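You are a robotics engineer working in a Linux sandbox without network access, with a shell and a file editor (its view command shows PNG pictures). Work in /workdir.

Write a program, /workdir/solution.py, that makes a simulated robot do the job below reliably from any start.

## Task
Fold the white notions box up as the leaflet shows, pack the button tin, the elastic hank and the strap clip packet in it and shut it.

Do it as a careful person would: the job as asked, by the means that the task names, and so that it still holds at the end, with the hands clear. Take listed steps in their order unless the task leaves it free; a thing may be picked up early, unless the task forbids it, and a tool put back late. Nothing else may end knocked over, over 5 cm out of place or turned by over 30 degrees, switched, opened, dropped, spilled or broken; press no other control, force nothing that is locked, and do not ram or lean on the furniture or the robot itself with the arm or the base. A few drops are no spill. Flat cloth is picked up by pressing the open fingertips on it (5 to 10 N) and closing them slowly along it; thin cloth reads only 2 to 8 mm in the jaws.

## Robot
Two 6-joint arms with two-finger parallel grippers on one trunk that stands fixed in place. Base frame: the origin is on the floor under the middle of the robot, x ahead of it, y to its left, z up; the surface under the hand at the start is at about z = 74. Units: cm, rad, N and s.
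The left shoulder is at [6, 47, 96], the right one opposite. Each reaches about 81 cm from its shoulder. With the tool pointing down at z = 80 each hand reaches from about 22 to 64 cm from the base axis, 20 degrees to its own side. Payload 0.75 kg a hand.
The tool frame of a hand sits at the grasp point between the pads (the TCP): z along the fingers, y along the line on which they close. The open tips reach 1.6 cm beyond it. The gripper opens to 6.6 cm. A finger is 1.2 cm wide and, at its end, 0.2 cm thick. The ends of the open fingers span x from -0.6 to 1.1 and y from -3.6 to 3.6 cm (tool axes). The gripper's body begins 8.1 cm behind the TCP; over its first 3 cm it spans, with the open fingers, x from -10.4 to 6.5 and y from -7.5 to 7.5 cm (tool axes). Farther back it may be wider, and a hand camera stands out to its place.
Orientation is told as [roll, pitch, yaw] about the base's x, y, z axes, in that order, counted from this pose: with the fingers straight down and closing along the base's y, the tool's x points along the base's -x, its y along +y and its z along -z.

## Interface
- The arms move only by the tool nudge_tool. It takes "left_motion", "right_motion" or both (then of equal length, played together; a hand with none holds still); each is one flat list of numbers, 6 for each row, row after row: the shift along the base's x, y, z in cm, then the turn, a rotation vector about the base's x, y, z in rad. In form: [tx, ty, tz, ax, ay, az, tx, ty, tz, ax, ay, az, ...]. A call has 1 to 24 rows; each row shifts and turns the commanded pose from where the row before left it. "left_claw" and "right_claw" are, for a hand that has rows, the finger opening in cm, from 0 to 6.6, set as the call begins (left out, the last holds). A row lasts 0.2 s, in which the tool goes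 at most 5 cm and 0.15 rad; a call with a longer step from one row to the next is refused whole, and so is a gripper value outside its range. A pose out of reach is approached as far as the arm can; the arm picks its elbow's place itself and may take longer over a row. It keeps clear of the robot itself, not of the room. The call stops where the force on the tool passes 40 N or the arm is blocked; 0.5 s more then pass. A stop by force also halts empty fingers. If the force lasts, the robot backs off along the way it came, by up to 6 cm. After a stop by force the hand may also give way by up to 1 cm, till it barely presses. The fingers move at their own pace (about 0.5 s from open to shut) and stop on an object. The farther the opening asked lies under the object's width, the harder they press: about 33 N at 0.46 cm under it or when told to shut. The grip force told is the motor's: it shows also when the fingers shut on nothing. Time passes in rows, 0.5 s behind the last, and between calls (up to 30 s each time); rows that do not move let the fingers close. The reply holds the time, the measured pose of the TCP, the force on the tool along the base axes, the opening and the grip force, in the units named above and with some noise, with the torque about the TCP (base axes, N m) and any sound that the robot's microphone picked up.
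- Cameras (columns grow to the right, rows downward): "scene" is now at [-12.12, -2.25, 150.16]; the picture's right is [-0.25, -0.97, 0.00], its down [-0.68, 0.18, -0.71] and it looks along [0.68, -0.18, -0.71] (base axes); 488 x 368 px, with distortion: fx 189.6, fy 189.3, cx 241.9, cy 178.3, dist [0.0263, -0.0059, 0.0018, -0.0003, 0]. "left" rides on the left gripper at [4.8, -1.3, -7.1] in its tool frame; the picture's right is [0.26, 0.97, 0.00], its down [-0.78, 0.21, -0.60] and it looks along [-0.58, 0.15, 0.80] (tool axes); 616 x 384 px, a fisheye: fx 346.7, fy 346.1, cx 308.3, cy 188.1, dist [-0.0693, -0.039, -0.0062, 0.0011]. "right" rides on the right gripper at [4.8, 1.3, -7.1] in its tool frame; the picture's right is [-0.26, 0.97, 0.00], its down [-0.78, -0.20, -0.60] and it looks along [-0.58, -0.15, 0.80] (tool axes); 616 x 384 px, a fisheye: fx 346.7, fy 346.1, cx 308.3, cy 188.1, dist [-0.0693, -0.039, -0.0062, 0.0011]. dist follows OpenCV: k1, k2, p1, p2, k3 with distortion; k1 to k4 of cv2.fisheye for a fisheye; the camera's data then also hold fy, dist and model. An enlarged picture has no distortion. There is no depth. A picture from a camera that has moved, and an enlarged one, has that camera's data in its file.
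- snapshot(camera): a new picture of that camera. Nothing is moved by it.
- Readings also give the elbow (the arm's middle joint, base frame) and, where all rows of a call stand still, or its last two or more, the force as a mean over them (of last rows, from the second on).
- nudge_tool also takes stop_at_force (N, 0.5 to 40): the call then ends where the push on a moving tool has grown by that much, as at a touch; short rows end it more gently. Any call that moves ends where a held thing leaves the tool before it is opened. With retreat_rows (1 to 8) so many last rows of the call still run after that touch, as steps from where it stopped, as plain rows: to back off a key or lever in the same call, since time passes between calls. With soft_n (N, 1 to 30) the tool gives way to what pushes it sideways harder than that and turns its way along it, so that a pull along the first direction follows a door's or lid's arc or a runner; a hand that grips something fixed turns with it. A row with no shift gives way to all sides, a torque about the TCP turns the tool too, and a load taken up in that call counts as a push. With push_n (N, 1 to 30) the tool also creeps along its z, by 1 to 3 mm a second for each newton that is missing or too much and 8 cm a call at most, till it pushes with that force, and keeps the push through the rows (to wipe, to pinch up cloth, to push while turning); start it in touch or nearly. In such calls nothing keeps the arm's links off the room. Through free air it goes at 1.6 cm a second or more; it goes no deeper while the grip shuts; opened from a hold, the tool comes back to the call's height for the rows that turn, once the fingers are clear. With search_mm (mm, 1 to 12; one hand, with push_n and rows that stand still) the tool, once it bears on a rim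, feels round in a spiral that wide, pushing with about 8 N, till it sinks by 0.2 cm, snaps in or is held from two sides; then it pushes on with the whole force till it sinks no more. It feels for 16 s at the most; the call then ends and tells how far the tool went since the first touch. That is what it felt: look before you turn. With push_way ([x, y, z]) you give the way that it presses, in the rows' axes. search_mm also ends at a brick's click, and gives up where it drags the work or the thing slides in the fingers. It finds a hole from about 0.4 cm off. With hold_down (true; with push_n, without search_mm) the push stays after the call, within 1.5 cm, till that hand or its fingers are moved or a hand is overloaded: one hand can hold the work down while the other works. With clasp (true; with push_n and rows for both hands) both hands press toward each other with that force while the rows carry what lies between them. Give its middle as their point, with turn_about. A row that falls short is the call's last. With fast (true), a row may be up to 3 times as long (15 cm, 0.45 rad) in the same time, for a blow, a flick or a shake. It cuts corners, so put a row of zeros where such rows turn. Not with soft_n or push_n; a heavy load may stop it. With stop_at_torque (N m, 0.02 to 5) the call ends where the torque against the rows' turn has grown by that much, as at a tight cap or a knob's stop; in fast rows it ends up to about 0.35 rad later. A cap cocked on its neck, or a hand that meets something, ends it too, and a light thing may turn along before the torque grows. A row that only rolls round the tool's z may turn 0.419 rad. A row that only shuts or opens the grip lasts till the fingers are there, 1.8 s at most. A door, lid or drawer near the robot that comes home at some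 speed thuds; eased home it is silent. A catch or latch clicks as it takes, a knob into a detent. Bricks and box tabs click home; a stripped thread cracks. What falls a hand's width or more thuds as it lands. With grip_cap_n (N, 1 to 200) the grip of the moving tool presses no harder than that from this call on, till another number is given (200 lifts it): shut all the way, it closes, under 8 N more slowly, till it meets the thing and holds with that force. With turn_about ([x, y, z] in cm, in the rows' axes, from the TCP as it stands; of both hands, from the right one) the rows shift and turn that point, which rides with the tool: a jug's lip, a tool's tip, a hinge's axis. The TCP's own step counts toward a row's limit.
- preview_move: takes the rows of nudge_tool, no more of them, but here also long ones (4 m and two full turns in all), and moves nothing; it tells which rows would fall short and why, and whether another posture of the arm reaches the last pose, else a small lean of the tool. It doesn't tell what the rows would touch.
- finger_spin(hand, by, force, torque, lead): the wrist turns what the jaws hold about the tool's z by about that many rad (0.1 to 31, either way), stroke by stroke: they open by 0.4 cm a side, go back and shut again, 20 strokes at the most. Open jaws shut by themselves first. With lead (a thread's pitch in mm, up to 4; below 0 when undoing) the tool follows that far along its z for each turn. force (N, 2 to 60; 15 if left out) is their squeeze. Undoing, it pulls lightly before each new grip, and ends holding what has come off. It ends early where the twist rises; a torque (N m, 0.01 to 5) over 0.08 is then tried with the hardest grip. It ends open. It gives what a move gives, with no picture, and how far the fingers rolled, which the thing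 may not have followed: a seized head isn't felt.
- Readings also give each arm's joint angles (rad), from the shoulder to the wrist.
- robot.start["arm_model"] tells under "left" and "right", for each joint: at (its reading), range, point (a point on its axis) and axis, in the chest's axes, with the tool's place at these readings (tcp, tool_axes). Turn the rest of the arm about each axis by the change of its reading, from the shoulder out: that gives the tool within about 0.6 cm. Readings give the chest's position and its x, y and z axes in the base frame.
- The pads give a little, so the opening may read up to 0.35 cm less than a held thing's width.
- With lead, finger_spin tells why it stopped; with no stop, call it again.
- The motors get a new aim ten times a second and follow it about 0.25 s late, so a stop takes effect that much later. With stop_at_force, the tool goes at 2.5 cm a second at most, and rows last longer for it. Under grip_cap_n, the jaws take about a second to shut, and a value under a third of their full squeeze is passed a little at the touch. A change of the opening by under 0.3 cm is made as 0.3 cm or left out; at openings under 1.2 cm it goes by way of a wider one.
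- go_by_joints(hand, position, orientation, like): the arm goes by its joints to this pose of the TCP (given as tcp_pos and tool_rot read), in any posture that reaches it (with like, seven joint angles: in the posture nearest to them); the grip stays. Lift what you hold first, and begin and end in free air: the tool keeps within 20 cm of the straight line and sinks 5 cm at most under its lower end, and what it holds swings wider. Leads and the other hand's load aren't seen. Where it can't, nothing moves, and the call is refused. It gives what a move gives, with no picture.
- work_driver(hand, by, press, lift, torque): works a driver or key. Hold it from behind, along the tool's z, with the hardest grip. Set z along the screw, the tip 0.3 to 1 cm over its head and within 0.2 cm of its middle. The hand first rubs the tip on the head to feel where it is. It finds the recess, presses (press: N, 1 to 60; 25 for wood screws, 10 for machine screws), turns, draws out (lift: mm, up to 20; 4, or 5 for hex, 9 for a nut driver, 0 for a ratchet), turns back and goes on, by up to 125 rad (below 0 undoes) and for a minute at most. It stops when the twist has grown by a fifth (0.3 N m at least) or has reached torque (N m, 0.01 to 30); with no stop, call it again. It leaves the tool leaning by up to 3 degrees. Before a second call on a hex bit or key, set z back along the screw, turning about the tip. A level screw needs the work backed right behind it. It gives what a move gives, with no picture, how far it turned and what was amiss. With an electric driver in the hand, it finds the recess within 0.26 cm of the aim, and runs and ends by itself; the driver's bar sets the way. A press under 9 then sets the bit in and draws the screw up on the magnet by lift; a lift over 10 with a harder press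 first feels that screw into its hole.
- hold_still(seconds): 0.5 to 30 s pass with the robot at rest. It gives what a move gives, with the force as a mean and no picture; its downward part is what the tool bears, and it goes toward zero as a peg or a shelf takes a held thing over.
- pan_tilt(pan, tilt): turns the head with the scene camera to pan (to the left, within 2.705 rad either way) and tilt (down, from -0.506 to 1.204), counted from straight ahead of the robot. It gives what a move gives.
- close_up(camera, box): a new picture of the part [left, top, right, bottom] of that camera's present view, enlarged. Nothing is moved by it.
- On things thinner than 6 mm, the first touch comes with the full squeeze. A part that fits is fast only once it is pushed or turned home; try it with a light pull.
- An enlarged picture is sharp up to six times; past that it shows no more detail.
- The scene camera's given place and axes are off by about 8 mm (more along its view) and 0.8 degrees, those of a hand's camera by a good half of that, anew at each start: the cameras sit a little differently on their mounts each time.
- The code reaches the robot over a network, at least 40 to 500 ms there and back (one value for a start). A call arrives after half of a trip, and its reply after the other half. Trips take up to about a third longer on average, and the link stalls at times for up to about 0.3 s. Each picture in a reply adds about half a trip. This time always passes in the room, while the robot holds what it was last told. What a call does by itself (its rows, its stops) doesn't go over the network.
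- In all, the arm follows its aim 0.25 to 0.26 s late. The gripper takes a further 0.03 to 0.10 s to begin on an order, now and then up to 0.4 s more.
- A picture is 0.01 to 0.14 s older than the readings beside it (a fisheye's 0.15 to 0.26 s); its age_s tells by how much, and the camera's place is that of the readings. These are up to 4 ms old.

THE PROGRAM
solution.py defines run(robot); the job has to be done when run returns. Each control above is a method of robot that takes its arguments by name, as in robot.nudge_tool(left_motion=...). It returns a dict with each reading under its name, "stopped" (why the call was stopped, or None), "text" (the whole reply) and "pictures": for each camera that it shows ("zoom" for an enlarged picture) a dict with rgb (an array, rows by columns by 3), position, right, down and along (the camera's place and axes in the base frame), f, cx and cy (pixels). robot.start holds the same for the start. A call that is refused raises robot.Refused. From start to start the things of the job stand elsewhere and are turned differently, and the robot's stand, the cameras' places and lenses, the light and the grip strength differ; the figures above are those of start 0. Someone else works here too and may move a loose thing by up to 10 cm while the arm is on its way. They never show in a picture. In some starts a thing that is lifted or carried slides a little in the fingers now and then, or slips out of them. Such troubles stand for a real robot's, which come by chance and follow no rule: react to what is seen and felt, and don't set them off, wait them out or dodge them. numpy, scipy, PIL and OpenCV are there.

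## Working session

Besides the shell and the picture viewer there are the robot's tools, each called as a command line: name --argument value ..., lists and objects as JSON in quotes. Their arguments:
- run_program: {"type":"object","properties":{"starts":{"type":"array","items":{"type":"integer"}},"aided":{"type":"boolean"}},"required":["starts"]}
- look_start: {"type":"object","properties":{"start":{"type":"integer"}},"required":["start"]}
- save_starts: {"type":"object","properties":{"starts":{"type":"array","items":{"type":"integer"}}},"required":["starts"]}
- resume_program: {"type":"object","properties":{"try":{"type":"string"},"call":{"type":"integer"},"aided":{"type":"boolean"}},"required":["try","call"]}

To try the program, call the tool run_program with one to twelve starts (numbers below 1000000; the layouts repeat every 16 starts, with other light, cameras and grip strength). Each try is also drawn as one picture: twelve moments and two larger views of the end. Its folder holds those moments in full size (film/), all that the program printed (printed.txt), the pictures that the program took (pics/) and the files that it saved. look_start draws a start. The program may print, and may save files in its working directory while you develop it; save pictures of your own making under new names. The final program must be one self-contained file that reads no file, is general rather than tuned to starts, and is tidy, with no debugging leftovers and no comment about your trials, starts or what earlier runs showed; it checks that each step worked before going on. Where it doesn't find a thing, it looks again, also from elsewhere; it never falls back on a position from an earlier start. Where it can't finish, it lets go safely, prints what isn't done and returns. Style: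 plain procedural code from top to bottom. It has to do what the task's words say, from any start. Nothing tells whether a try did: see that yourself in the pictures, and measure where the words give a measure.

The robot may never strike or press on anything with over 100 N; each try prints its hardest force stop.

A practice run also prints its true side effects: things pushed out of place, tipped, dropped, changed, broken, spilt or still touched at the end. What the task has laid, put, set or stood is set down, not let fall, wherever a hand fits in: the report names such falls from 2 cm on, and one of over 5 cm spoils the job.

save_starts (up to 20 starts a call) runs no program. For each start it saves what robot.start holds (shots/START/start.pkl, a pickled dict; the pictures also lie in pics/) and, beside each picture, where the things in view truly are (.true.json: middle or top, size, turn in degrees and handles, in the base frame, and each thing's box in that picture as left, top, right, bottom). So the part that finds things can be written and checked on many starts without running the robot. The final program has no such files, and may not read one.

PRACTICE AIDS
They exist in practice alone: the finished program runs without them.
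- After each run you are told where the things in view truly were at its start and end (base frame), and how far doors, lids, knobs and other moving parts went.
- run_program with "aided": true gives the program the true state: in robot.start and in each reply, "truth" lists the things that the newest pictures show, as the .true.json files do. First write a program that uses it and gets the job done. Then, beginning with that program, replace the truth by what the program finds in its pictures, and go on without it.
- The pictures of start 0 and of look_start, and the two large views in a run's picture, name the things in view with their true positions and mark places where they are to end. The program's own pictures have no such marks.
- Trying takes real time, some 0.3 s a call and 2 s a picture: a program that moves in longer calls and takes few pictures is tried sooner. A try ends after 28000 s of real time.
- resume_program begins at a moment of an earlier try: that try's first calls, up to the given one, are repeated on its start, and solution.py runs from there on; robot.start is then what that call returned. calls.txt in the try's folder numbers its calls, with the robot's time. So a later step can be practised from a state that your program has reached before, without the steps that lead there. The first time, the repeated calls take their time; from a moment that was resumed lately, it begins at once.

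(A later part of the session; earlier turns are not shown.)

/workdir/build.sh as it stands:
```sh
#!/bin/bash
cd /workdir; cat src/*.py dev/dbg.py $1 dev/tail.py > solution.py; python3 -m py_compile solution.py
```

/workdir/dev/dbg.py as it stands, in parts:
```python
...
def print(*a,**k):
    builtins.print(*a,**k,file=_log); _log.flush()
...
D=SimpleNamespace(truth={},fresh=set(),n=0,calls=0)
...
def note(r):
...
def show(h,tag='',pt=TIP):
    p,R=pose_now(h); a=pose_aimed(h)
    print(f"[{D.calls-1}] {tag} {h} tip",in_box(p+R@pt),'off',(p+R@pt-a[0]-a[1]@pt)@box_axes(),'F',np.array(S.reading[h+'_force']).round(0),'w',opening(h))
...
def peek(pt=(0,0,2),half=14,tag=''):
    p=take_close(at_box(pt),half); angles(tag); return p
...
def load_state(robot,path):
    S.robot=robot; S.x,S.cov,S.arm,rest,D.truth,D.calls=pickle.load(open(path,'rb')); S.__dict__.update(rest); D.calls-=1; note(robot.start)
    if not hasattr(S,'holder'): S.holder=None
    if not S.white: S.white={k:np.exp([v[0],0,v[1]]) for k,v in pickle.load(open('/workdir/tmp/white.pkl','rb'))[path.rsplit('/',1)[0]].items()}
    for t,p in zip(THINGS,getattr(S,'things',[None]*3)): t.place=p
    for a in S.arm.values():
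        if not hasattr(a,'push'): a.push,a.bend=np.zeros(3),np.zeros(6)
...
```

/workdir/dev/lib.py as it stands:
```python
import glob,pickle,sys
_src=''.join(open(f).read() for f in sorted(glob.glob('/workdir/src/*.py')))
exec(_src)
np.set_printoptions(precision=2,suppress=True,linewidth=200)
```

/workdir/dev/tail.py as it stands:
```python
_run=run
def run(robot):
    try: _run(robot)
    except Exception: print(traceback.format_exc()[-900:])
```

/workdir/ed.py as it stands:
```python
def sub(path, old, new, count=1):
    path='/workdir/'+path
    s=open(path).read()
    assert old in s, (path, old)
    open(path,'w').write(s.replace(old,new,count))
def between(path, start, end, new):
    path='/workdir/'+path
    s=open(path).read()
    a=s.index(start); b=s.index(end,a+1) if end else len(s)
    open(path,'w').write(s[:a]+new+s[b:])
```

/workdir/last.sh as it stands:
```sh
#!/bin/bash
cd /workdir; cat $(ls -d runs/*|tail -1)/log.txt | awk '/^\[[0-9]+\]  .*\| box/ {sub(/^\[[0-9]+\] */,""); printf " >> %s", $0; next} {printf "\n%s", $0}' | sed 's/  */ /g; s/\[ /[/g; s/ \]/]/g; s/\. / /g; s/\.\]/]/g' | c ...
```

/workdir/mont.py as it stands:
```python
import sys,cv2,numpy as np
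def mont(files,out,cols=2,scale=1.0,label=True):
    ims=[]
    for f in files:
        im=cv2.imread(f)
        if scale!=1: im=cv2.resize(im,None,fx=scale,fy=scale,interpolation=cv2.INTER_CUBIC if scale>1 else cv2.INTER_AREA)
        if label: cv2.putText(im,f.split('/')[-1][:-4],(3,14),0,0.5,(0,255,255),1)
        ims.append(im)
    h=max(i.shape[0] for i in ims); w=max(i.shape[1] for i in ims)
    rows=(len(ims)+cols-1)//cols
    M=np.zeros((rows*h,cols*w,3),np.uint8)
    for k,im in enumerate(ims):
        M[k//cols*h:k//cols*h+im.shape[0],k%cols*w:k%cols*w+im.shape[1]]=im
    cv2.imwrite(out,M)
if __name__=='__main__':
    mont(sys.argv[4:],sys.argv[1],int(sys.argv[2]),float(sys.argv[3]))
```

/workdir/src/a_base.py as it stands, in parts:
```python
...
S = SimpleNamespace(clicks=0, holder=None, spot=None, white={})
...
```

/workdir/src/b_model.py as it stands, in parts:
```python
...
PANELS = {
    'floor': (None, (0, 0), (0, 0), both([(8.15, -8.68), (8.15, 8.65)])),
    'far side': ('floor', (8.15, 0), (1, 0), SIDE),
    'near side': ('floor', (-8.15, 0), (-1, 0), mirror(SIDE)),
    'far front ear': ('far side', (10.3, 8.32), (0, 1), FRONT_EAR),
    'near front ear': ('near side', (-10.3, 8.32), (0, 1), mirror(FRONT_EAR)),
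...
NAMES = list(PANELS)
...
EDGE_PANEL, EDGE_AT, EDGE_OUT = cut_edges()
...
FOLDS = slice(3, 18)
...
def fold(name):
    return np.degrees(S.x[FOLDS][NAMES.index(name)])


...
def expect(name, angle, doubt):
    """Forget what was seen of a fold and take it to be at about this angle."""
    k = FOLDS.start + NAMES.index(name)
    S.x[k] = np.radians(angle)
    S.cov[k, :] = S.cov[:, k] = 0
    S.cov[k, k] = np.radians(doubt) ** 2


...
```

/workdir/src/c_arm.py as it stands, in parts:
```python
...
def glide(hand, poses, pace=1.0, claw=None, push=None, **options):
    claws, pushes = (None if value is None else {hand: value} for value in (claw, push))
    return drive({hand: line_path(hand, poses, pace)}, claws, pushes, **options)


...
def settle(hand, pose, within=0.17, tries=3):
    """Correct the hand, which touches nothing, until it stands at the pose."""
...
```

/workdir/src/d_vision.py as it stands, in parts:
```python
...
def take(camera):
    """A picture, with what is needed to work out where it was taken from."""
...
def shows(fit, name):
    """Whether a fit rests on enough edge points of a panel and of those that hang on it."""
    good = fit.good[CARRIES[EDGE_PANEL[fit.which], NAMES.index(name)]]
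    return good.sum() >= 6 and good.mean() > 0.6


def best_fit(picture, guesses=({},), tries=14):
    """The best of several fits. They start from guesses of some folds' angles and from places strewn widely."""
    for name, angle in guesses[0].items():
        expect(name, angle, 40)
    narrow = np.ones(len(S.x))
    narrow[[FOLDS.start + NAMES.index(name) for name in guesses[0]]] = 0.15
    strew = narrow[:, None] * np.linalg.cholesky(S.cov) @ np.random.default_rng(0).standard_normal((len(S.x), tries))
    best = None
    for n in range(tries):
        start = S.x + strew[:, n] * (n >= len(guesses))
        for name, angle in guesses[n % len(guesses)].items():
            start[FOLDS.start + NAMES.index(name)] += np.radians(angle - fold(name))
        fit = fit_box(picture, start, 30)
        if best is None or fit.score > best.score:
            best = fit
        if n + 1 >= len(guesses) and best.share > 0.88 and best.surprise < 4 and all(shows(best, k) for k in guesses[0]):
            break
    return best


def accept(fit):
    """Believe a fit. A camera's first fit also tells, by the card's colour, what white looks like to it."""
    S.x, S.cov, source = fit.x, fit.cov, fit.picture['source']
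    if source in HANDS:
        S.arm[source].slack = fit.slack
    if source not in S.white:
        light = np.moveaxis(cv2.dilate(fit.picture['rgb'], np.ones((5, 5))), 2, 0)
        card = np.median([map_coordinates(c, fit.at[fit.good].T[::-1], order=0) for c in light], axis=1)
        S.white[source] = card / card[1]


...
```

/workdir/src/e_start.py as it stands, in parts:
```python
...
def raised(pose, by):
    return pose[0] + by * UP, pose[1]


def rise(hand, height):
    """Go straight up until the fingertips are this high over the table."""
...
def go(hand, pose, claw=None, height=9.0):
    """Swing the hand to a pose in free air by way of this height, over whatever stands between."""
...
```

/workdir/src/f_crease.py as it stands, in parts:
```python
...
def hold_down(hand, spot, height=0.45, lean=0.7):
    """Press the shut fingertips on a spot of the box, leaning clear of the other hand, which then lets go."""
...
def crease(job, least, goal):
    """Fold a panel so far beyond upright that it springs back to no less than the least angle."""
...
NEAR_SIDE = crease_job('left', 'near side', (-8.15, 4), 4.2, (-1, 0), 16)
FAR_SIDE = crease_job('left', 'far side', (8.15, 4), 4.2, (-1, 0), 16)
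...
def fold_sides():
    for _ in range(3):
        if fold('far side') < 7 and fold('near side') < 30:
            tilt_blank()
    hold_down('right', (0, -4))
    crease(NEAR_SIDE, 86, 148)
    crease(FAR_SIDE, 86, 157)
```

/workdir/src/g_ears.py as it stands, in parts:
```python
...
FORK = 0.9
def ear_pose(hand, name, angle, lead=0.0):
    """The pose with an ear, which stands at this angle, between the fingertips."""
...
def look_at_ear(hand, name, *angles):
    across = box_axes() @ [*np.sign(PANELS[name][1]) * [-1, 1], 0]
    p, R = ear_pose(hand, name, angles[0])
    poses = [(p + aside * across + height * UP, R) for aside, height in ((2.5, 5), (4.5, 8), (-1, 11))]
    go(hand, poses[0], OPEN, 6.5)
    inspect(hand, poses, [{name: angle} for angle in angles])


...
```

```bash
cd /workdir; ls runs/094_start36/ov_5*; python3 mont.py tmp/m.png 2 1.3 runs/094_start36/ov_504_poor.jpg runs/094_start36/ov_506_scene.jpg runs/094_start36/ov_529_scene.jpg runs/094_start36/ov_483_scene.jpg; for d in runs/094_* runs/087_*; do awk '/=== shut_lid/,0' $d/log.txt | grep ' fit ' | tail -1 | sed 's/FS=.*IW=[0-9?]*//; s/place.*\] //' | cut -c1-150; done
```

```text
runs/094_start36/ov_504_poor.jpg
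runs/094_start36/ov_506_poor.jpg
runs/094_start36/ov_506_scene.jpg
runs/094_start36/ov_521_poor.jpg
runs/094_start36/ov_523_poor.jpg
runs/094_start36/ov_523_scene.jpg
runs/094_start36/ov_527_poor.jpg
runs/094_start36/ov_529_poor.jpg
runs/094_start36/ov_529_scene.jpg
[535] fit  scene share 0.67 n 150 sur 3.8 -0.9  BW=99 lid=81 fwing=103 nwing=93 flap=80
[492] fit  scene share 0.80 n 168 sur 3.3 -3.1  BW=93 lid=87 fwing=102 nwing=92 flap=77
[536] fit  scene share 0.67 n 145 sur 3.3 -5.1  BW=93 lid=88 fwing=102 nwing=92 flap=76
[547] fit  scene share 0.86 n 166 sur 3.3 -3.1  BW=92 lid=89 fwing=103 nwing=93 flap=77
[529] fit  scene share 0.74 n 169 sur 3.7 -1.4  BW=96 lid=83 fwing=103 nwing=92 flap=79
[509] fit  scene share 0.69 n 138 sur 3.3 -4.2  BW=91 lid=90 fwing=103 nwing=92 flap=76
[497] fit  scene share 0.85 n 131 sur 3.6 -1.5  BW=94 lid=86 fwing=102 nwing=93 flap=79
[532] fit  scene share 0.81 n 165 sur 3.2 -2.2  BW=90 lid=91 fwing=103 nwing=92 flap=75
[572] fit  scene share 0.74 n 132 sur 3.3 -6.8  BW=92 lid=88 fwing=102 nwing=93 flap=73
[665] fit  scene share 0.74 n 165 sur 3.4 -9.9  BW=90 lid=91 fwing=98 nwing=93 flap=72
[493] fit  scene share 0.79 n 179 sur 3.2 -10.5  BW=91 lid=90 fwing=97 nwing=97 flap=75
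[747] fit  scene share 0.67 n 156 sur 4.1 -2.6  BW=95 lid=86 fwing=102 nwing=91 flap=77
[772] fit  scene share 0.69 n 158 sur 3.3 -3.2  BW=93 lid=88 fwing=102 nwing=96 flap=78
[528] fit  scene share 0.81 n 164 sur 3.3 0.3  BW=92 lid=89 fwing=93 nwing=97 flap=80
[544] fit  scene share 0.68 n 161 sur 3.7 -3.2  BW=96 lid=84 fwing=96 nwing=92 flap=77
[605] fit  scene share 0.78 n 152 sur 3.2 -6.0  BW=93 lid=88 fwing=99 nwing=91 flap=74
[573] fit  scene share 0.82 n 169 sur 3.2 0.1  BW=91 lid=89 fwing=92 nwing=100 flap=77
[501] fit  scene share 0.81 n 176 sur 3.3 -3.4  BW=95 lid=86 fwing=93 nwing=96 flap=75
[540] fit  scene share 0.68 n 157 sur 3.3 -7.9  BW=95 lid=86 fwing=100 nwing=92 flap=77
[577] fit  scene share 0.74 n 164 sur 3.9 -2.9  BW=94 lid=86 fwing=101 nwing=93 flap=76
```

View /workdir/tmp/m.png

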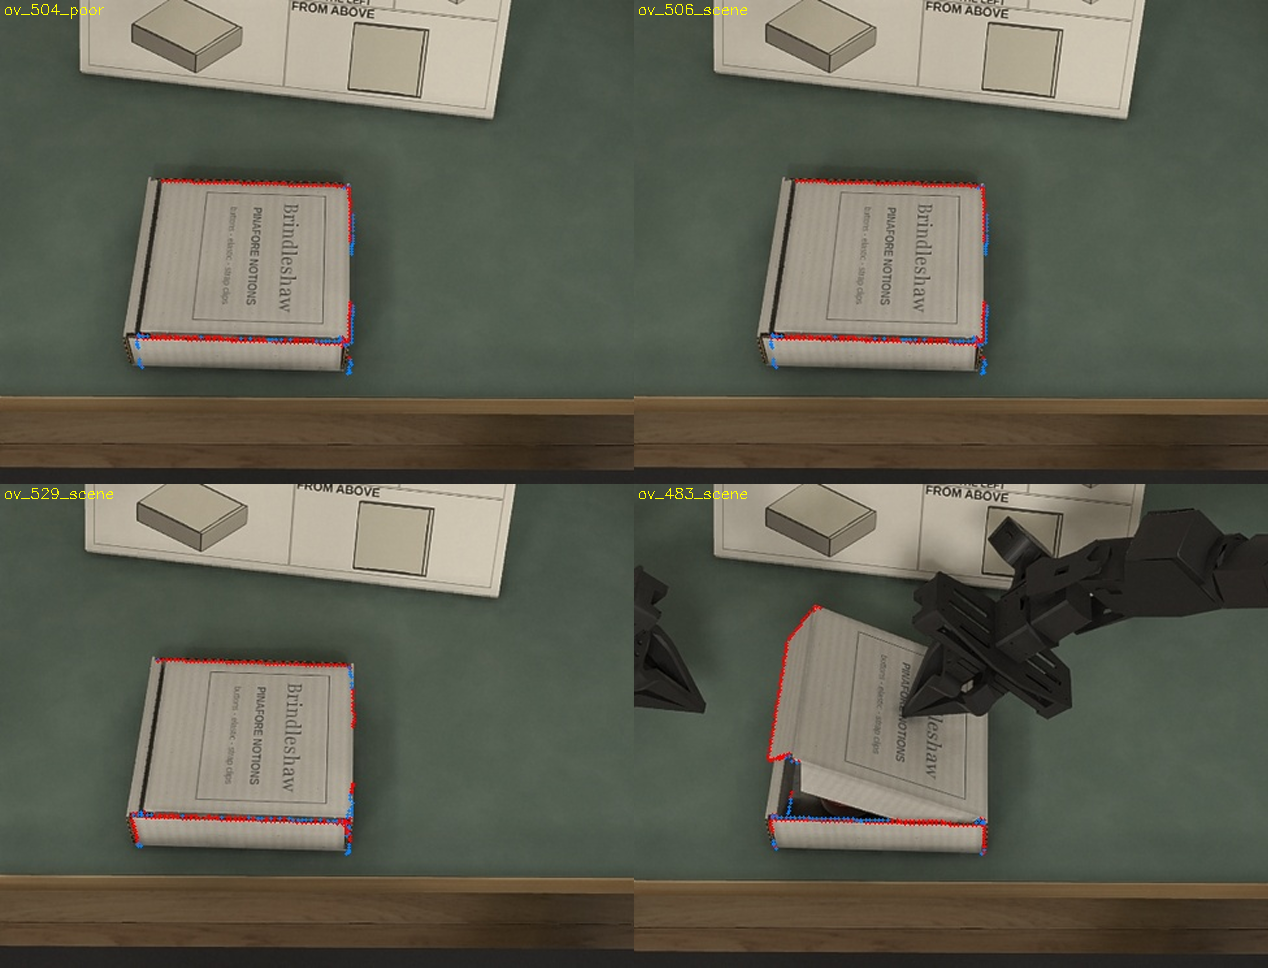

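```bash
cd /workdir; cat > tmp/t2.py <<'E'
exec(open('/workdir/dev/lib.py').read())
d='/workdir/runs/094_start36/'
picture,x,S.arm,names,tf,tb=pickle.load(open(d+'fit_506.pkl','rb'))
picture,x,S.arm,names,tf,tb=pickle.load(open(d+'fit_504.pkl','rb'))
S.x,S.cov=x[0].copy(),x[1].copy()
_f=fit_box
def fit_box(p,s,r):
    f=_f(p,s,r)
    if f.count: print(np.degrees(s[FOLDS][[10,11]]),'->',np.degrees(f.x[FOLDS][[10,11]]),f'n {f.count} share {f.share:.2f} sur {f.surprise:.1f} score {f.score:.0f}',{n:int((EDGE_PANEL[f.which]==k).sum()) for k,n in enumerate(NAMES) if k>9})
    return f
f=best_fit(picture,names)
E
python3 tmp/t2.py; grep '^\[506\] fit' runs/094_start36/log.txt
```

```text
[0. 0.] -> [-68.14  46.17] n 166 share 0.37 sur 2.4 score -121 {'back wall': 26, 'lid': 11, 'far wing': 51, 'near wing': 87, 'flap': 53}
[35.  0.] -> [0. 0.] n 159 share 0.34 sur 1.3 score -146 {'back wall': 26, 'lid': 11, 'far wing': 49, 'near wing': 84, 'flap': 53}
[60. 58.] -> [87.66 20.03] n 127 share 0.48 sur 2.6 score -18 {'back wall': 5, 'lid': 17, 'far wing': 0, 'near wing': 19, 'flap': 61}
[75. 65.] -> [94.61 34.14] n 110 share 0.42 sur 2.9 score -48 {'back wall': 15, 'lid': 16, 'far wing': 0, 'near wing': 8, 'flap': 51}
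[88. 82.] -> [100.9    8.86] n 162 share 0.70 sur 2.8 score 86 {'back wall': 12, 'lid': 4, 'far wing': 0, 'near wing': 0, 'flap': 0}
[88. 92.] -> [101.17  82.29] n 166 share 0.70 sur 3.5 score 84 {'back wall': 15, 'lid': 8, 'far wing': 0, 'near wing': 0, 'flap': 0}
[ 2.11 -9.63] -> [-68.28  46.33] n 166 share 0.37 sur 2.4 score -121 {'back wall': 26, 'lid': 11, 'far wing': 51, 'near wing': 87, 'flap': 53}
[32.15  4.38] -> [19.71 39.42] n 165 share 0.34 sur 1.7 score -162 {'back wall': 26, 'lid': 8, 'far wing': 47, 'near wing': 77, 'flap': 93}
[48.33 62.84] -> [58.46 40.87] n 133 share 0.46 sur 2.3 score -28 {'back wall': 13, 'lid': 8, 'far wing': 0, 'near wing': 19, 'flap': 61}
[67.15 62.14] -> [96.98 14.55] n 122 share 0.42 sur 2.8 score -54 {'back wall': 14, 'lid': 16, 'far wing': 0, 'near wing': 19, 'flap': 58}
[94.52 82.98] -> [101.02  82.36] n 166 share 0.71 sur 3.5 score 85 {'back wall': 15, 'lid': 8, 'far wing': 0, 'near wing': 0, 'flap': 0}
[87.7  84.24] -> [101.49   8.33] n 137 share 0.44 sur 2.9 score -47 {'back wall': 20, 'lid': 16, 'far wing': 0, 'near wing': 19, 'flap': 59}
[-1.7  -2.83] -> [-77.51  53.66] n 166 share 0.37 sur 2.7 score -118 {'back wall': 26, 'lid': 11, 'far wing': 51, 'near wing': 86, 'flap': 53}
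[44.86  8.27] -> [19.67 39.46] n 165 share 0.34 sur 1.7 score -163 {'back wall': 26, 'lid': 8, 'far wing': 48, 'near wing': 77, 'flap': 93}
[506] fit  scene share 0.67 n 146 sur 3.4 place [38.02  4.12] -1.3 FS=89 NS=94 FFE=89 NFE=84 FBE=88 NBE=83 FW=92 WT=84 IW=99 BW=94 lid=87 fwing=103 nwing=92 flap=79
[506] fit  scene share 0.70 n 162 sur 2.8 place [38.01  3.62] -1.0 FS=89 NS=93 FFE=89 NFE=84 FBE=88 NBE=88 FW=93 WT=83 IW=98 BW=101 lid=9 fwing=103 nwing=92 flap=79
```

```bash
cd /workdir; cp src/d_vision.py tmp/d_vision_094.py; cat > tmp/edit.py <<'E'
from ed import *
between('src/d_vision.py','def best_fit','def accept','''def assume(guess):
    for name, angle in guess.items():
        expect(name, angle, 40)


def best_fit(picture, guesses=({},), tries=14):
    """The best of several fits. They start from guesses of some folds' angles and from places strewn widely."""
    assume(guesses[0])
    strew = np.linalg.cholesky(S.cov) @ np.random.default_rng(0).standard_normal((len(S.x), tries))
    strew[[FOLDS.start + NAMES.index(name) for name in guesses[0]]] *= 0.15
    best = None
    for n in range(tries):
        assume(guesses[n % len(guesses)])
        fit = fit_box(picture, S.x + strew[:, n] * (n >= len(guesses)), 30)
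        if best is None or fit.score > best.score:
            best = fit
        if n + 1 >= len(guesses) and best.share > 0.88 and best.surprise < 4 and all(shows(best, k) for k in guesses[0]):
            break
    assume(guesses[0])
    return best


''')
E
PYTHONPATH=. python3 tmp/edit.py; cat > dev/refit2.py <<'E'
exec(open('/workdir/dev/lib.py').read())
new=best_fit
G=dict(globals()); src=open('/workdir/tmp/d_vision_094.py').read(); exec(src[src.index('def best_fit'):src.index('def accept')],G)
import os
n=0
for f in sorted(sum((glob.glob(f'/workdir/runs/{a}/fit_*.pkl') for a in sys.argv[1:]),[])):
    picture,x,S.arm,names,tf,tb=pickle.load(open(f,'rb'))
    if len(names)<2: continue
    out=[]
    for fn in (G['best_fit'],new):
        S.x,S.cov=x[0].copy(),x[1].copy()
        fit=fn(picture,names)
        ok=fit.share>=0.6 and fit.count>=40 and (picture['source']=='scene' or all(shows(fit,k) for k in names[0]))
        e=sum(np.degrees(fit.x[FOLDS][NAMES.index(k)])-tf[k] for k in names[0]) if ok else np.nan
        out.append((e,fit.share))
    n+=1
    if max(abs(np.nan_to_num(o[0])) for o in out)>8 or np.isnan(out[0][0])!=np.isnan(out[1][0]): print(f[14:],picture['source'],list(names[0]),[round(tf[k]) for k in names[0]],np.array(out).ravel(),flush=True)
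print(n)
E
(timeout 570 python3 dev/refit2.py '094_start[12]*' '094_start3[35]' > tmp/r1.txt & timeout 570 python3 dev/refit2.py '094_start3[67]' '094_start4*' > tmp/r2.txt; wait); cat tmp/r1.txt tmp/r2.txt
```

```text
094_start23/fit_359.pkl right ['far wing'] [103] [ nan 0.85 0.41 1.  ]
094_start27/fit_103.pkl left ['near side'] [86] [0.32 0.92  nan 0.79]
094_start33/fit_145.pkl left ['near side'] [92] [ nan 0.77 0.5  0.96]
094_start33/fit_545.pkl scene ['back wall', 'lid'] [88, 94] [-1.87  0.7   9.07  0.72]
198
094_start36/fit_504.pkl scene ['back wall', 'lid'] [87, 92] [-69.74   0.7    6.49   0.7 ]
094_start37/fit_317.pkl right ['far wing'] [103] [ nan 0.85 0.35 1.  ]
094_start40/fit_297.pkl scene ['near wing'] [96] [  1.09   0.72 -39.54   0.76]
094_start40/fit_299.pkl scene ['near wing'] [96] [  1.04   0.72 -39.62   0.76]
094_start45/fit_572.pkl scene ['back wall', 'lid'] [90, 92] [-2.25  0.74 14.84  0.73]
195
```

```bash
cd /workdir; for s in 18 28 45; do awk '/=== fold_sides/,/=== set_sides/' runs/094_start$s/log.txt | grep -v POOR | grep -E 'true|STOP|===' | sed 's/stopped in//; s/the force on the tool passed its limit at//' | cut -c1-130; echo; done
```

```text
=== fold_sides at call 44 t 68
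[53]  true  | box [38.2, 3.3] -2 
[66]  true FS=17 | box [38.5, 3.4] -2 
[76]  true FS=17 | box [38.4, 3.4] -2 
[85]  true FS=17 NS=10 | box [38.5, 3.3] -3 
[93]  true FS=17 NS=86 NFE=-9 NBE=-9 | box [38.6, 3.3] -3 
[95]  true FS=17 NS=86 NFE=-9 NBE=-9 | box [38.6, 3.3] -3 
[103]  true FS=17 NS=93 NFE=-34 NBE=-34 | box [38.6, 3.3] -3 
[105]  true FS=17 NS=93 NFE=-34 NBE=-34 | box [38.6, 3.3] -3 
[109]  true FS=17 NS=93 NFE=-34 NBE=-34 | box [38.6, 3.3] -3 
[109]  true FS=17 NS=93 NFE=-34 NBE=-34 | box [38.6, 3.3] -3 
[111]  true FS=17 NS=93 NFE=-34 NBE=-34 | box [38.6, 3.3] -3 
[113]  true FS=17 NS=93 NFE=-34 NBE=-34 | box [38.6, 3.3] -3 
[117]  true FS=17 NS=93 NFE=-34 NBE=-34 | box [38.6, 3.3] -3 
[125]  true FS=87 NS=93 FFE=-12 NFE=-34 FBE=-12 NBE=-34 | box [38.5, 3.3] -3 
[127]  true FS=87 NS=93 FFE=-12 NFE=-34 FBE=-12 NBE=-34 | box [38.5, 3.3] -3 
=== fold_ears at call 127 t 241
[131]  true FS=87 NS=93 FFE=-12 NFE=-34 FBE=-12 NBE=-34 | box [38.5, 3.3] -3 
[142]  true FS=87 NS=81 FFE=-12 NFE=84 FBE=-12 NBE=-34 | box [38.5, 3.3] -3 
[145]  true FS=87 NS=81 FFE=-12 NFE=84 FBE=-12 NBE=-34 | box [38.5, 3.3] -3 
[155]  true FS=83 NS=81 FFE=87 NFE=84 FBE=-12 NBE=-34 | box [38.5, 3.3] -3 
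[169]  true FS=83 NS=81 FFE=87 NFE=84 FBE=-12? NBE=-34 | box [38.5, 3.3] -3 
[169]  true FS=83 NS=81 FFE=87 NFE=84 FBE=-12? NBE=-34 | box [38.5, 3.3] -3 
[173]  true FS=83 NS=81 FFE=87 NFE=84 FBE=-12? NBE=-34 | box [38.5, 3.4] -3 
[173]  true FS=83 NS=81 FFE=87 NFE=84 FBE=-12? NBE=-34 | box [38.5, 3.4] -3 
[177]  true FS=83 NS=81 FFE=87 NFE=84 FBE=-12 NBE=-34 | box [38.5, 3.4] -3 
[180]  true FS=83 NS=81 FFE=87 NFE=84 FBE=-12 NBE=-34 | box [38.5, 3.4] -3 
[180]  true FS=83 NS=81 FFE=87 NFE=84 FBE=-12 NBE=-34 | box [38.5, 3.4] -3 
[191]  true FS=83 NS=86 FFE=87 NFE=84 FBE=-12 NBE=86 | box [38.5, 3.4] -3 
[194]  true FS=83 NS=86 FFE=87 NFE=84 FBE=-12 NBE=86? | box [38.5, 3.4] -3 
   STOP  row 24 (left hand):  40 N (the readings are from @ fold_ears:1344 fold_ear:1332 turn_ear:1309
[203]  true FS=80 NS=86 FFE=87 NFE=84 FBE=73 NBE=86 | box [39.1, 3.6] 1 
[215]  true FS=78 NS=86 FFE=87 NFE=84 FBE=90 NBE=86 | box [39.3, 3.8] 3 
=== set_sides_upright at call 215 t 438

=== fold_sides at call 37 t 70
[47]  true  | box [38.5, 4.2] -1 
[61]  true FS=17 | box [38.7, 4.4] -2 
[71]  true FS=17 | box [38.6, 4.3] -2 
   STOP  row 2 (left hand):  40 N (the readings are from  @ fold_sides:1281 crease:1247 pinch_edge_up:1142
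[80]  true FS=17 | box [38.6, 4.3] -2 
[91]  true FS=17 NS=9 | box [38.6, 4.3] -2 
[99]  true FS=17 NS=86 NFE=-9 NBE=-9 | box [38.8, 4.2] -3 
[101]  true FS=17 NS=86 NFE=-9 NBE=-9 | box [38.8, 4.2] -3 
[109]  true FS=17 NS=92 NFE=-31 NBE=-31 | box [38.9, 4.2] -3 
[111]  true FS=17 NS=92 NFE=-31 NBE=-31 | box [38.9, 4.2] -3 
[113]  true FS=17 NS=92 NFE=-31 NBE=-31 | box [38.9, 4.2] -3 
[117]  true FS=17 NS=92 NFE=-31 NBE=-31 | box [38.9, 4.2] -3 
[128]  true FS=87 NS=92 FFE=-12 NFE=-31 FBE=-12 NBE=-31 | box [38.8, 4.2] -2 
[130]  true FS=87 NS=92 FFE=-12 NFE=-31 FBE=-12 NBE=-31 | box [38.8, 4.2] -2 
=== fold_ears at call 130 t 285
[134]  true FS=87 NS=92 FFE=-12 NFE=-31 FBE=-12 NBE=-31 | box [38.8, 4.2] -2 
[145]  true FS=87 NS=80 FFE=-12 NFE=86 FBE=-12 NBE=-31 | box [38.8, 4.2] -2 
[148]  true FS=87 NS=80 FFE=-12 NFE=86 FBE=-12 NBE=-31 | box [38.8, 4.2] -2 
   STOP  row 24 (left hand): the held thing left the tool; the commanded pose is now the measured  @ fold_ears:1344 fold_ear:1332 
[160]  true FS=82 NS=80 FFE=73 NFE=86 FBE=-12 NBE=-28 | box [39.3, 4.0] -6 
[170]  true FS=78 NS=80 FFE=91 NFE=86 FBE=-12 NBE=-28 | box [39.5, 3.8] -7 
[184]  true FS=78 NS=80 FFE=91 NFE=86 FBE=-12? NBE=-28 | box [39.5, 3.8] -7 
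[184]  true FS=78 NS=80 FFE=91 NFE=86 FBE=-12? NBE=-28 | box [39.5, 3.8] -7 
[194]  true FS=78 NS=81 FFE=91 NFE=86 FBE=-12 NBE=87 | box [39.5, 3.8] -8 
[197]  true FS=78 NS=81 FFE=91 NFE=86 FBE=-12 NBE=87? | box [39.5, 3.8] -8 
   STOP  row 24 (left hand):  40 N (the readings are from @ fold_ears:1344 fold_ear:1332 turn_ear:1309
[205]  true FS=78 NS=81 FFE=91 NFE=86 FBE=71 NBE=87 | box [39.8, 3.9] -6 
[218]  true FS=78 NS=81 FFE=91 NFE=86 FBE=90 NBE=87 | box [40.1, 4.1] -4 
=== set_sides_upright at call 218 t 520

=== fold_sides at call 85 t 150
[94]  true  | box [38.6, 3.4] 0 
[109]  true FS=18 | box [38.8, 3.6] 0 
[119]  true FS=18 | box [38.8, 3.5] 0 
[129]  true FS=18 NS=14 | box [39.1, 3.3] -1 
[137]  true FS=18 NS=87 NFE=-13 NBE=-13 | box [39.2, 3.3] -1 
[139]  true FS=18 NS=87 NFE=-13 NBE=-13 | box [39.2, 3.4] -1 
[143]  true FS=18 NS=87 NFE=-13 NBE=-13 | box [39.2, 3.4] -1 
[152]  true FS=87 NS=87 FFE=-12 NFE=-13 FBE=-12 NBE=-13 | box [39.1, 3.5] 0 
[154]  true FS=87 NS=87 FFE=-12 NFE=-13 FBE=-12 NBE=-13 | box [39.1, 3.5] 0 
=== fold_ears at call 154 t 305
[158]  true FS=87 NS=87 FFE=-12 NFE=-13 FBE=-12 NBE=-13 | box [39.1, 3.5] 0 
[168]  true FS=87 NS=76 FFE=-12 NFE=86 FBE=-12 NBE=-13 | box [39.1, 3.5] 0 
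[171]  true FS=87 NS=76 FFE=-12 NFE=86 FBE=-12 NBE=-13 | box [39.1, 3.5] 0 
   STOP  row 24 (left hand): the held thing left the tool; the commanded pose is now the measured  @ fold_ears:1344 fold_ear:1332 
[183]  true FS=82 NS=76 FFE=72 NFE=85 FBE=-12 NBE=-13 | box [39.5, 3.2] -3 
[193]  true FS=78 NS=76 FFE=90 NFE=85 FBE=-12 NBE=-13 | box [39.8, 2.9] -5 
[205]  true FS=78 NS=76 FFE=90 NFE=85 FBE=-12? NBE=-13 | box [39.8, 2.9] -5 
[215]  true FS=78 NS=78 FFE=90 NFE=85 FBE=-12 NBE=87 | box [39.7, 3.0] -5 
[218]  true FS=78 NS=78 FFE=90 NFE=85 FBE=-12 NBE=87? | box [39.7, 3.0] -5 
[229]  true FS=79 NS=78 FFE=90 NFE=85 FBE=89 NBE=87 | box [39.8, 3.1] -5 
=== set_sides_upright at call 229 t 508
```

```bash
cd /workdir; cat > dev/ears.py <<'E'
import glob,re,sys
for pre in sys.argv[1:]:
  for d in sorted(glob.glob(f'/workdir/runs/{pre}_*')):
    t=open(d+'/log.txt').read()
    if '=== set_sides' not in t: continue
    L=t[t.index('=== fold_ears'):t.index('=== set_sides')].split('\n'); out=[]; last=None; lb=None
    for l in L:
        if 'STOP' in l: out.append('!')
        if ' true ' in l and 'box' in l:
            a=dict((k,int(v)) for k,v in re.findall(r'(\w+)=(-?\d+)',l)); b=[float(v) for v in re.findall(r'-?[\d.]+',l.split('box')[1])[:3]]
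            if last:
                for k in ('NFE','FFE','NBE','FBE'):
                    if abs(a.get(k,0)-last.get(k,0))>8: out.append(f"{k} {a[k]} w{a[k[0]+'S']} d({b[0]-lb[0]:.1f},{b[1]-lb[1]:.1f},{b[2]-lb[2]:.0f})")
            last,lb=a,b
    print(d[-10:],' | '.join(out))
E
python3 dev/ears.py 087 094
```

```text
87_start13 NFE 86 w79 d(0.0,0.0,0) | FFE 86 w83 d(0.0,0.0,0) | NBE 85 w76 d(0.0,0.0,0) | FBE 89 w83 d(0.0,0.1,0)
87_start15 NFE 84 w82 d(0.0,0.0,0) | FFE 89 w86 d(0.1,0.0,0) | NBE 85 w84 d(0.0,0.0,0) | FBE 88 w80 d(0.1,0.1,0)
87_start16 NFE 84 w82 d(0.0,0.0,0) | FFE 86 w84 d(0.0,-0.1,-1) | NBE 85 w80 d(0.0,0.1,0) | FBE 87 w83 d(0.0,0.0,0)
87_start17 NFE 84 w82 d(0.0,0.0,0) | FFE 87 w80 d(0.0,0.0,-1) | NBE 84 w84 d(0.0,0.1,0) | FBE 86 w78 d(0.1,0.1,1)
87_start19 NFE 84 w83 d(0.0,0.0,0) | FFE 87 w82 d(0.0,0.0,0) | NBE 85 w81 d(0.0,0.1,0) | FBE 88 w78 d(0.0,0.0,0)
87_start20 NFE 85 w81 d(0.0,-0.1,0) | FFE 86 w85 d(0.0,0.0,0) | NBE 87 w82 d(0.0,0.1,0) | FBE 88 w83 d(0.0,0.1,0)
87_start22 NFE 84 w78 d(0.0,0.0,0) | FFE 73 w85 d(0.5,-0.3,-3) | FFE 90 w79 d(0.4,-0.1,-2) | NBE 84 w78 d(0.0,0.0,0) | FBE 89 w81 d(0.1,0.1,0)
87_start25 NFE 84 w80 d(0.0,0.0,0) | FFE 84 w80 d(0.2,-0.2,-1) | NBE 85 w79 d(0.0,0.0,0) | FBE 88 w81 d(0.1,0.0,0)
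87_start26 NFE 85 w82 d(0.0,0.0,0) | FFE 88 w82 d(0.0,0.0,0) | NBE 87 w84 d(0.0,0.0,0) | FBE 90 w81 d(0.0,0.1,0)
87_start30 NFE 80 w82 d(0.0,0.0,0) | FFE 87 w84 d(0.0,0.0,0) | NBE 86 w81 d(0.0,0.0,0) | FBE 87 w81 d(0.1,0.1,0)
087_start5 NFE 84 w81 d(0.0,0.0,0) | FFE 88 w84 d(0.0,0.0,0) | NBE 86 w81 d(0.0,0.0,0) | ! | FBE 73 w84 d(0.5,0.2,3) | ! | FBE 85 w83 d(0.6,0.2,4)
94_start18 NFE 84 w81 d(0.0,0.0,0) | FFE 87 w83 d(0.0,0.0,0) | NBE 86 w86 d(0.0,0.0,0) | ! | FBE 73 w80 d(0.6,0.2,4) | FBE 90 w78 d(0.2,0.2,2)
94_start23 NFE 84 w78 d(0.0,0.0,1) | FFE 87 w83 d(0.0,0.0,-1) | NBE 85 w79 d(0.0,0.0,0) | FBE 89 w80 d(0.0,0.1,1)
94_start27 NFE 82 w75 d(-0.1,0.0,1) | FFE 86 w83 d(0.1,0.0,0) | NBE 84 w79 d(0.0,0.1,-1) | FBE 89 w80 d(0.0,0.1,1)
94_start28 NFE 86 w80 d(0.0,0.0,0) | ! | FFE 73 w82 d(0.5,-0.2,-4) | FFE 91 w78 d(0.2,-0.2,-1) | NBE 87 w81 d(0.0,0.0,-1) | ! | FBE 71 w78 d(0.3,0.1,2) | FBE 90 w78 d(0.3,0.2,2)
94_start33 NFE 83 w80 d(0.0,0.0,0) | FFE 87 w82 d(0.0,0.0,-1) | NBE 86 w82 d(0.0,0.0,0) | FBE 89 w82 d(0.0,0.1,0)
94_start35 NFE 85 w77 d(0.0,0.0,0) | FFE 87 w83 d(0.1,-0.1,-1) | NBE 86 w81 d(0.0,0.0,0) | FBE 76 w84 d(0.5,0.2,3) | FBE 88 w83 d(0.5,0.2,3)
94_start36 NFE 84 w80 d(0.0,0.0,0) | FFE 88 w83 d(0.0,0.0,0) | NBE 85 w79 d(0.0,0.0,0) | FBE 88 w82 d(0.0,0.1,0)
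94_start37 NFE 85 w76 d(0.0,0.0,0) | FFE 87 w84 d(0.0,0.0,0) | NBE 85 w79 d(0.0,0.0,0) | FBE 89 w82 d(0.1,0.0,0)
94_start40 NFE 85 w78 d(-0.1,0.0,0) | FFE 88 w84 d(0.0,0.0,0) | NBE 86 w80 d(0.0,0.0,0) | FBE 89 w82 d(0.0,0.0,0)
94_start41 NFE 85 w78 d(0.0,0.0,0) | FFE 89 w82 d(0.0,0.0,-1) | NBE 86 w78 d(0.0,0.0,0) | FBE 89 w81 d(0.0,0.1,1)
94_start45 NFE 86 w76 d(0.0,0.0,0) | ! | FFE 72 w82 d(0.4,-0.3,-3) | FFE 90 w78 d(0.3,-0.3,-2) | NBE 87 w78 d(-0.1,0.1,0) | FBE 89 w79 d(0.1,0.1,0)
94_start47 NFE 85 w77 d(0.0,0.0,1) | FFE 88 w82 d(0.0,0.0,-1) | NBE 85 w77 d(0.0,0.1,0) | FBE 90 w80 d(0.0,0.1,1)
```

```bash
cd /workdir; cat > tmp/edit.py <<'E'
from ed import *
sub('src/f_crease.py','''    crease(NEAR_SIDE, 86, 148)
    crease(FAR_SIDE, 86, 157)''','''    crease(NEAR_SIDE, 82, 148)
    crease(FAR_SIDE, 82, 157)''')
E
PYTHONPATH=. python3 tmp/edit.py; cat > dev/e210.py <<'E'
def run(robot):
    load_state(robot,'/workdir/runs/094_start28/fold_ears_130.pkl')
    D.only=['FS','FFE','NS','NFE']
    hold_down('right',(0,-4))
    hand='left'
    for name in ('far front ear','near front ear'):
        look_at_ear(hand,name,fold(name))
        start=fold(name); pose=ear_pose(hand,name,start)
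        go(hand, raised(pose, 3.6), 3.0, 6.5); settle(hand, raised(pose, 3.6), 0.25)
        glide(hand,[pose],1.0); show(hand,'in')
        A=np.linspace(start,149,24)
        for part in (A[:14],A[14:18],A[18:20],A[20:22],A[22:]):
            glide(hand,[ear_pose(hand,name,a,0.2) for a in part],2.0,FORK)
            show(hand,f'{part[-1]:.0f} g {S.reading["left_grasp_force"]}'); show('right'); peek((np.sign(PANELS[name][1][0])*5,6,2),9); 
        take(hand)
        glide(hand, [ear_pose(hand, name, angle) for angle in np.linspace(149, 90, 10)], 2.0, 1.8); rise(hand,6.5)
E
./build.sh dev/e210.py
```

```text
(no output)
```

resume_program --try "094_start28" --call 130 --aided true

```text
start 28: the program ran to its end; ended at 349 s after 39 calls; force stops 1, the hardest at 40 N; side effects: notions box is still touched; picture: runs/095_start28/film.png
truly, at the start (base frame, cm): white notions box middle [39.8, 9.6, 74.1], turned 171.0 degrees; button tin middle [27.3, 34.1, 75.0], turned -101.0 degrees; white notions box inside top [39.8, 9.4, 74.3], turned 171.0 degrees; elastic hank middle [42.6, 35.7, 74.9], turned -93.0 degrees; strap clip packet middle [36.2, -35.6, 75.0], turned -98.0 degrees; white notions box inner wall middle [42.2, 25.2, 74.1], turned to 0.0 degrees (shut 90.0, open 0.0); white notions box wall top middle [41.8, 22.7, 74.1], turned to -0.0 degrees (shut 90.0, open 0.0); white notions box front wall middle [41.5, 20.3, 74.1], turned to -0.0 degrees (shut 90.0, open 0.0); white notions box right front ear middle [31.3, 22.0, 74.1], turned to -0.0 degrees (shut 90.0, open 0.0); white notions box left front ear middle [51.7, 18.9, 74.1], turned to -0.0 degrees (shut 90.0, open 0.0); white notions box right lid wing middle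 [27.4, -10.2, 74.1], turned to 0.0 degrees (shut 90.0, open 0.0); white notions box right back ear middle [28.0, 0.5, 74.1], turned to 0.0 degrees (shut 90.0, open 0.0); white notions box lid middle [36.7, -11.3, 74.1], turned to 0.0 degrees (shut 90.0, open 0.0); white notions box back wall middle [38.2, -1.1, 74.1], turned to -0.0 degrees (shut 90.0, open 0.0); blue sample shorts middle [60.0, 54.3, 77.1], its own corners (two of the hem, then the upper outer ends) [[55.8, 50.3, 74.1], [68.5, 53.1, 74.2], [65.0, 58.0, 74.1], [51.4, 59.0, 74.1]], the middle of its top edge [60.3, 65.1, 74.4], 23% lying open; white notions box lid flap middle [35.2, -21.0, 74.1], turned to 0.0 degrees (shut 90.0, open 0.0)
truly, at the end (base frame, cm): white notions box middle [38.8, 4.2, 74.1], turned 178.0 degrees; button tin middle [27.3, 34.1, 75.0], turned -101.0 degrees; white notions box inside top [38.8, 4.1, 74.3], turned 178.0 degrees; elastic hank middle [42.6, 35.7, 74.9], turned -93.0 degrees; strap clip packet middle [36.2, -35.6, 75.0], turned -98.0 degrees; white notions box right front ear middle [33.2, 13.4, 76.7], turned to 77.5 degrees (shut 90.0, open 0.0); white notions box back wall middle [38.4, -6.6, 74.2], turned to 0.3 degrees (shut 90.0, open 0.0); white notions box left side middle [47.2, 3.9, 76.3], turned to 82.9 degrees (shut 90.0, open 0.0); white notions box front wall middle [39.2, 15.1, 74.2], turned to 0.0 degrees (shut 90.0, open 0.0); white notions box left back ear middle [47.3, -6.8, 76.2], turned to -12.1 degrees (shut 90.0, open 0.0); white notions box right side middle [30.2, 4.6, 76.3], turned to 79.7 degrees (shut 90.0, open 0.0); white notions box wall top middle [39.3, 17.5, 74.2], turned to 0.3 degrees (shut 90.0, open 0.0); white notions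 box right back ear middle [28.6, -5.8, 76.0], turned to -30.6 degrees (shut 90.0, open 0.0); white notions box inner wall middle [39.4, 20.0, 74.2], turned to -0.0 degrees (shut 90.0, open 0.0); white notions box left front ear middle [44.9, 12.8, 76.6], turned to 80.6 degrees (shut 90.0, open 0.0); white notions box lid middle [38.0, -16.9, 74.2], turned to -0.3 degrees (shut 90.0, open 0.0)
truly, parts that move: white notions box inner wall turns from 90 (shut) to 0 (open) degrees: 0 at the start, 0 to 0 on the way, -0 at the end; white notions box wall top turns from 90 (shut) to 0 (open) degrees: -0 at the start, -0 to 0.4 on the way, 0.3 at the end; white notions box front wall turns from 90 (shut) to 0 (open) degrees: -0 at the start, -0 to 2.4 on the way, 0 at the end; white notions box right front ear turns from 90 (shut) to 0 (open) degrees: -0 at the start, -57.1 to 141.5 on the way, 77.5 at the end; white notions box left front ear turns from 90 (shut) to 0 (open) degrees: -0 at the start, -27.9 to 146.1 on the way, 80.6 at the end; white notions box right lid wing turns from 90 (shut) to 0 (open) degrees: 0 at the start, 0 to 0.2 on the way, 0.2 at the end; white notions box right back ear turns from 90 (shut) to 0 (open) degrees: 0 at the start, -57.1 to 0.1 on the way, -30.6 at the end; white notions box lid turns from 90 (shut) to 0 (open) degrees: 0 at the start, -0.3 to 0.1 on the way, -0.3 at the end
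```

```bash
cd /workdir; ./last.sh 170; d=$(ls -d runs/*|tail -1); ls $d/pics | grep png | tail -16 | tr '\n' ' '
```

```text
[134] fit left share 0.95 n 254 sur 1.3 place [38.67 3.78] -2.8 FS=87 NS=92 FFE=-12 NFE=-31 >> true FS=87 NS=92 FFE=-12 NFE=-31 | box [38.8, 4.2] -2 
[137] in left tip [8.94 11.9 1.9] off [-0.04 -0.03 0.04] F [2 -2 3] w 3.0
[138] 79 g 0.4 left tip [4.8 9.23 2.08] off [0.21 0.41 0] F [-8 8 2] w 0.86
[138] right tip [0.22 -4.34 0.23] off [0.15 -0.03 -0.05] F [-1 -2 22] w 0.0 >> FS=86 NS=92 FFE=70 NFE=-31 | box [38.8, 4.2] -2 
[140] 107 g 0.2 left tip [4.88 7.21 1.98] off [0.1 0.16 -0.09] F [-9 9 3] w 0.86
[140] right tip [0.22 -4.34 0.23] off [0.15 -0.03 -0.05] F [-1 -1 22] w 0.0 >> FS=86 NS=92 FFE=105 NFE=-31 | box [38.8, 4.2] -2 
[142] 121 g 1.0 left tip [5.25 6.49 2.02] off [0.06 0.24 -0.04] F [-8 8 3] w 0.86
[142] right tip [0.22 -4.34 0.23] off [0.15 -0.03 -0.05] F [-1 -2 22] w 0.0 >> FS=84 NS=92 FFE=118 NFE=-31 | box [38.8, 4.2] -2 
[144] 135 g 3.1 left tip [5.76 5.76 1.99] off [-0.02 0.19 -0.03] F [-9 9 3] w 0.94
[144] right tip [0.23 -4.34 0.23] off [0.16 -0.03 -0.05] F [-1 -1 22] w 0.0 >> FS=84 NS=92 FFE=131 NFE=-31 | box [38.8, 4.2] -2 
[146] 149 g 6.4 left tip [6.4 5.12 1.9] off [-0.11 0.06 -0.09] F [-10 11 4] w 1.01
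[146] right tip [0.23 -4.34 0.22] off [0.16 -0.03 -0.06] F [-2 -1 23] w 0.0 >> FS=86 NS=92 FFE=146 NFE=-31 | box [38.8, 4.2] -2 
[153] fit left share 0.85 n 351 sur 1.9 place [38.65 3.86] -2.6 FS=85 NS=93 FFE=-12 NFE=-30 >> true FS=83 NS=92 FFE=81 NFE=-31 | box [38.8, 4.2] -2 
[156] in left tip [-9.79 11.56 2.1] off [0.12 0.06 0.1] F [1 -1 4] w 2.96
[157] 71 g 0.4 left tip [-4.56 9.53 1.71] off [-0.04 0.2 0.01] F [-5 8 1] w 0.82
[157] right tip [0.23 -4.42 0.23] off [0.16 -0.03 -0.05] F [-2 -1 22] w 0.0 >> FS=83 NS=92 FFE=81 NFE=66 | box [38.8, 4.2] -2 
[159] 102 g 0.2 left tip [-4.4 7.55 1.75] off [0.11 0.2 0.05] F [-6 8 3] w 0.82
[159] right tip [0.23 -4.42 0.23] off [0.16 -0.03 -0.05] F [-1 -0 23] w 0.0 >> FS=83 NS=91 FFE=81 NFE=99 | box [38.8, 4.2] -2 
[161] 118 g 0.2 left tip [-4.73 6.64 1.78] off [0.17 0.21 0.05] F [-7 8 2] w 0.82
[161] right tip [0.23 -4.42 0.23] off [0.16 -0.03 -0.05] F [-2 -1 21] w 0.0 >> FS=83 NS=89 FFE=81 NFE=114 | box [38.8, 4.2] -2 
[163] 133 g 0.5 left tip [-5.31 5.85 1.8] off [0.21 0.2 0.04] F [-4 6 3] w 0.82
[163] right tip [0.23 -4.42 0.23] off [0.16 -0.03 -0.05] F [-1 -1 23] w 0.0 >> FS=83 NS=88 FFE=81 NFE=129 | box [38.8, 4.2] -2 
[165] 149 g 0.2 left tip [-6.01 5.28 1.78] off [0.32 0.21 -0.03] F [7 -8 -3] w 0.82
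[165] right tip [0.23 -4.42 0.23] off [0.16 -0.03 -0.05] F [-2 -0 23] w 0.0 >> FS=83 NS=83 FFE=81 NFE=141 | box [38.8, 4.2] -2 

162_left.png 167_left.png 172_zoom.png 174_zoom.png 177_zoom.png 179_zoom.png 181_zoom.png 182_left.png 187_left.png 193_zoom.png 195_zoom.png 197_zoom.png 199_zoom.png 201_zoom.png 202_left.png 
```

```bash
cd /workdir; cat > dev/e210.py <<'E'
def run(robot):
    load_state(robot,'/workdir/runs/094_start28/fold_ears_130.pkl')
    D.only=['FS','FFE','FBE']
    for hand,holder,spot,name in (('left','right',(0,-4),'far front ear'),('right','left',(0,4),'far back ear')):
        hold_down(holder,spot)
        look_at_ear(hand,name,fold(name))
        start=fold(name); pose=ear_pose(hand,name,start)
        go(hand, raised(pose, 3.6), 3.0, 6.5); settle(hand, raised(pose, 3.6), 0.25)
        glide(hand,[pose],1.0); show(hand,'in')
        A=np.linspace(start,149,24)
        for part in (A[:20],A[20:22],A[22:]):
            glide(hand,[ear_pose(hand,name,a,0.35) for a in part],2.0,1.25)
            show(hand,f'{part[-1]:.0f} g {S.reading[hand+"_grasp_force"]}'); show(holder); peek((np.sign(PANELS[name][1][0])*5,0,2),14); 
        take(hand); note(robot.hold_still(seconds=12))
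        glide(hand, [ear_pose(hand, name, angle) for angle in np.linspace(149, 90, 10)], 2.0, 1.8); rise(hand,6.5)
        expect(PANELS[name][0], 84, 5); look_at_ear(hand, name, 85, start, 60, 35, 105)
E
./build.sh dev/e210.py
```

```text
(no output)
```

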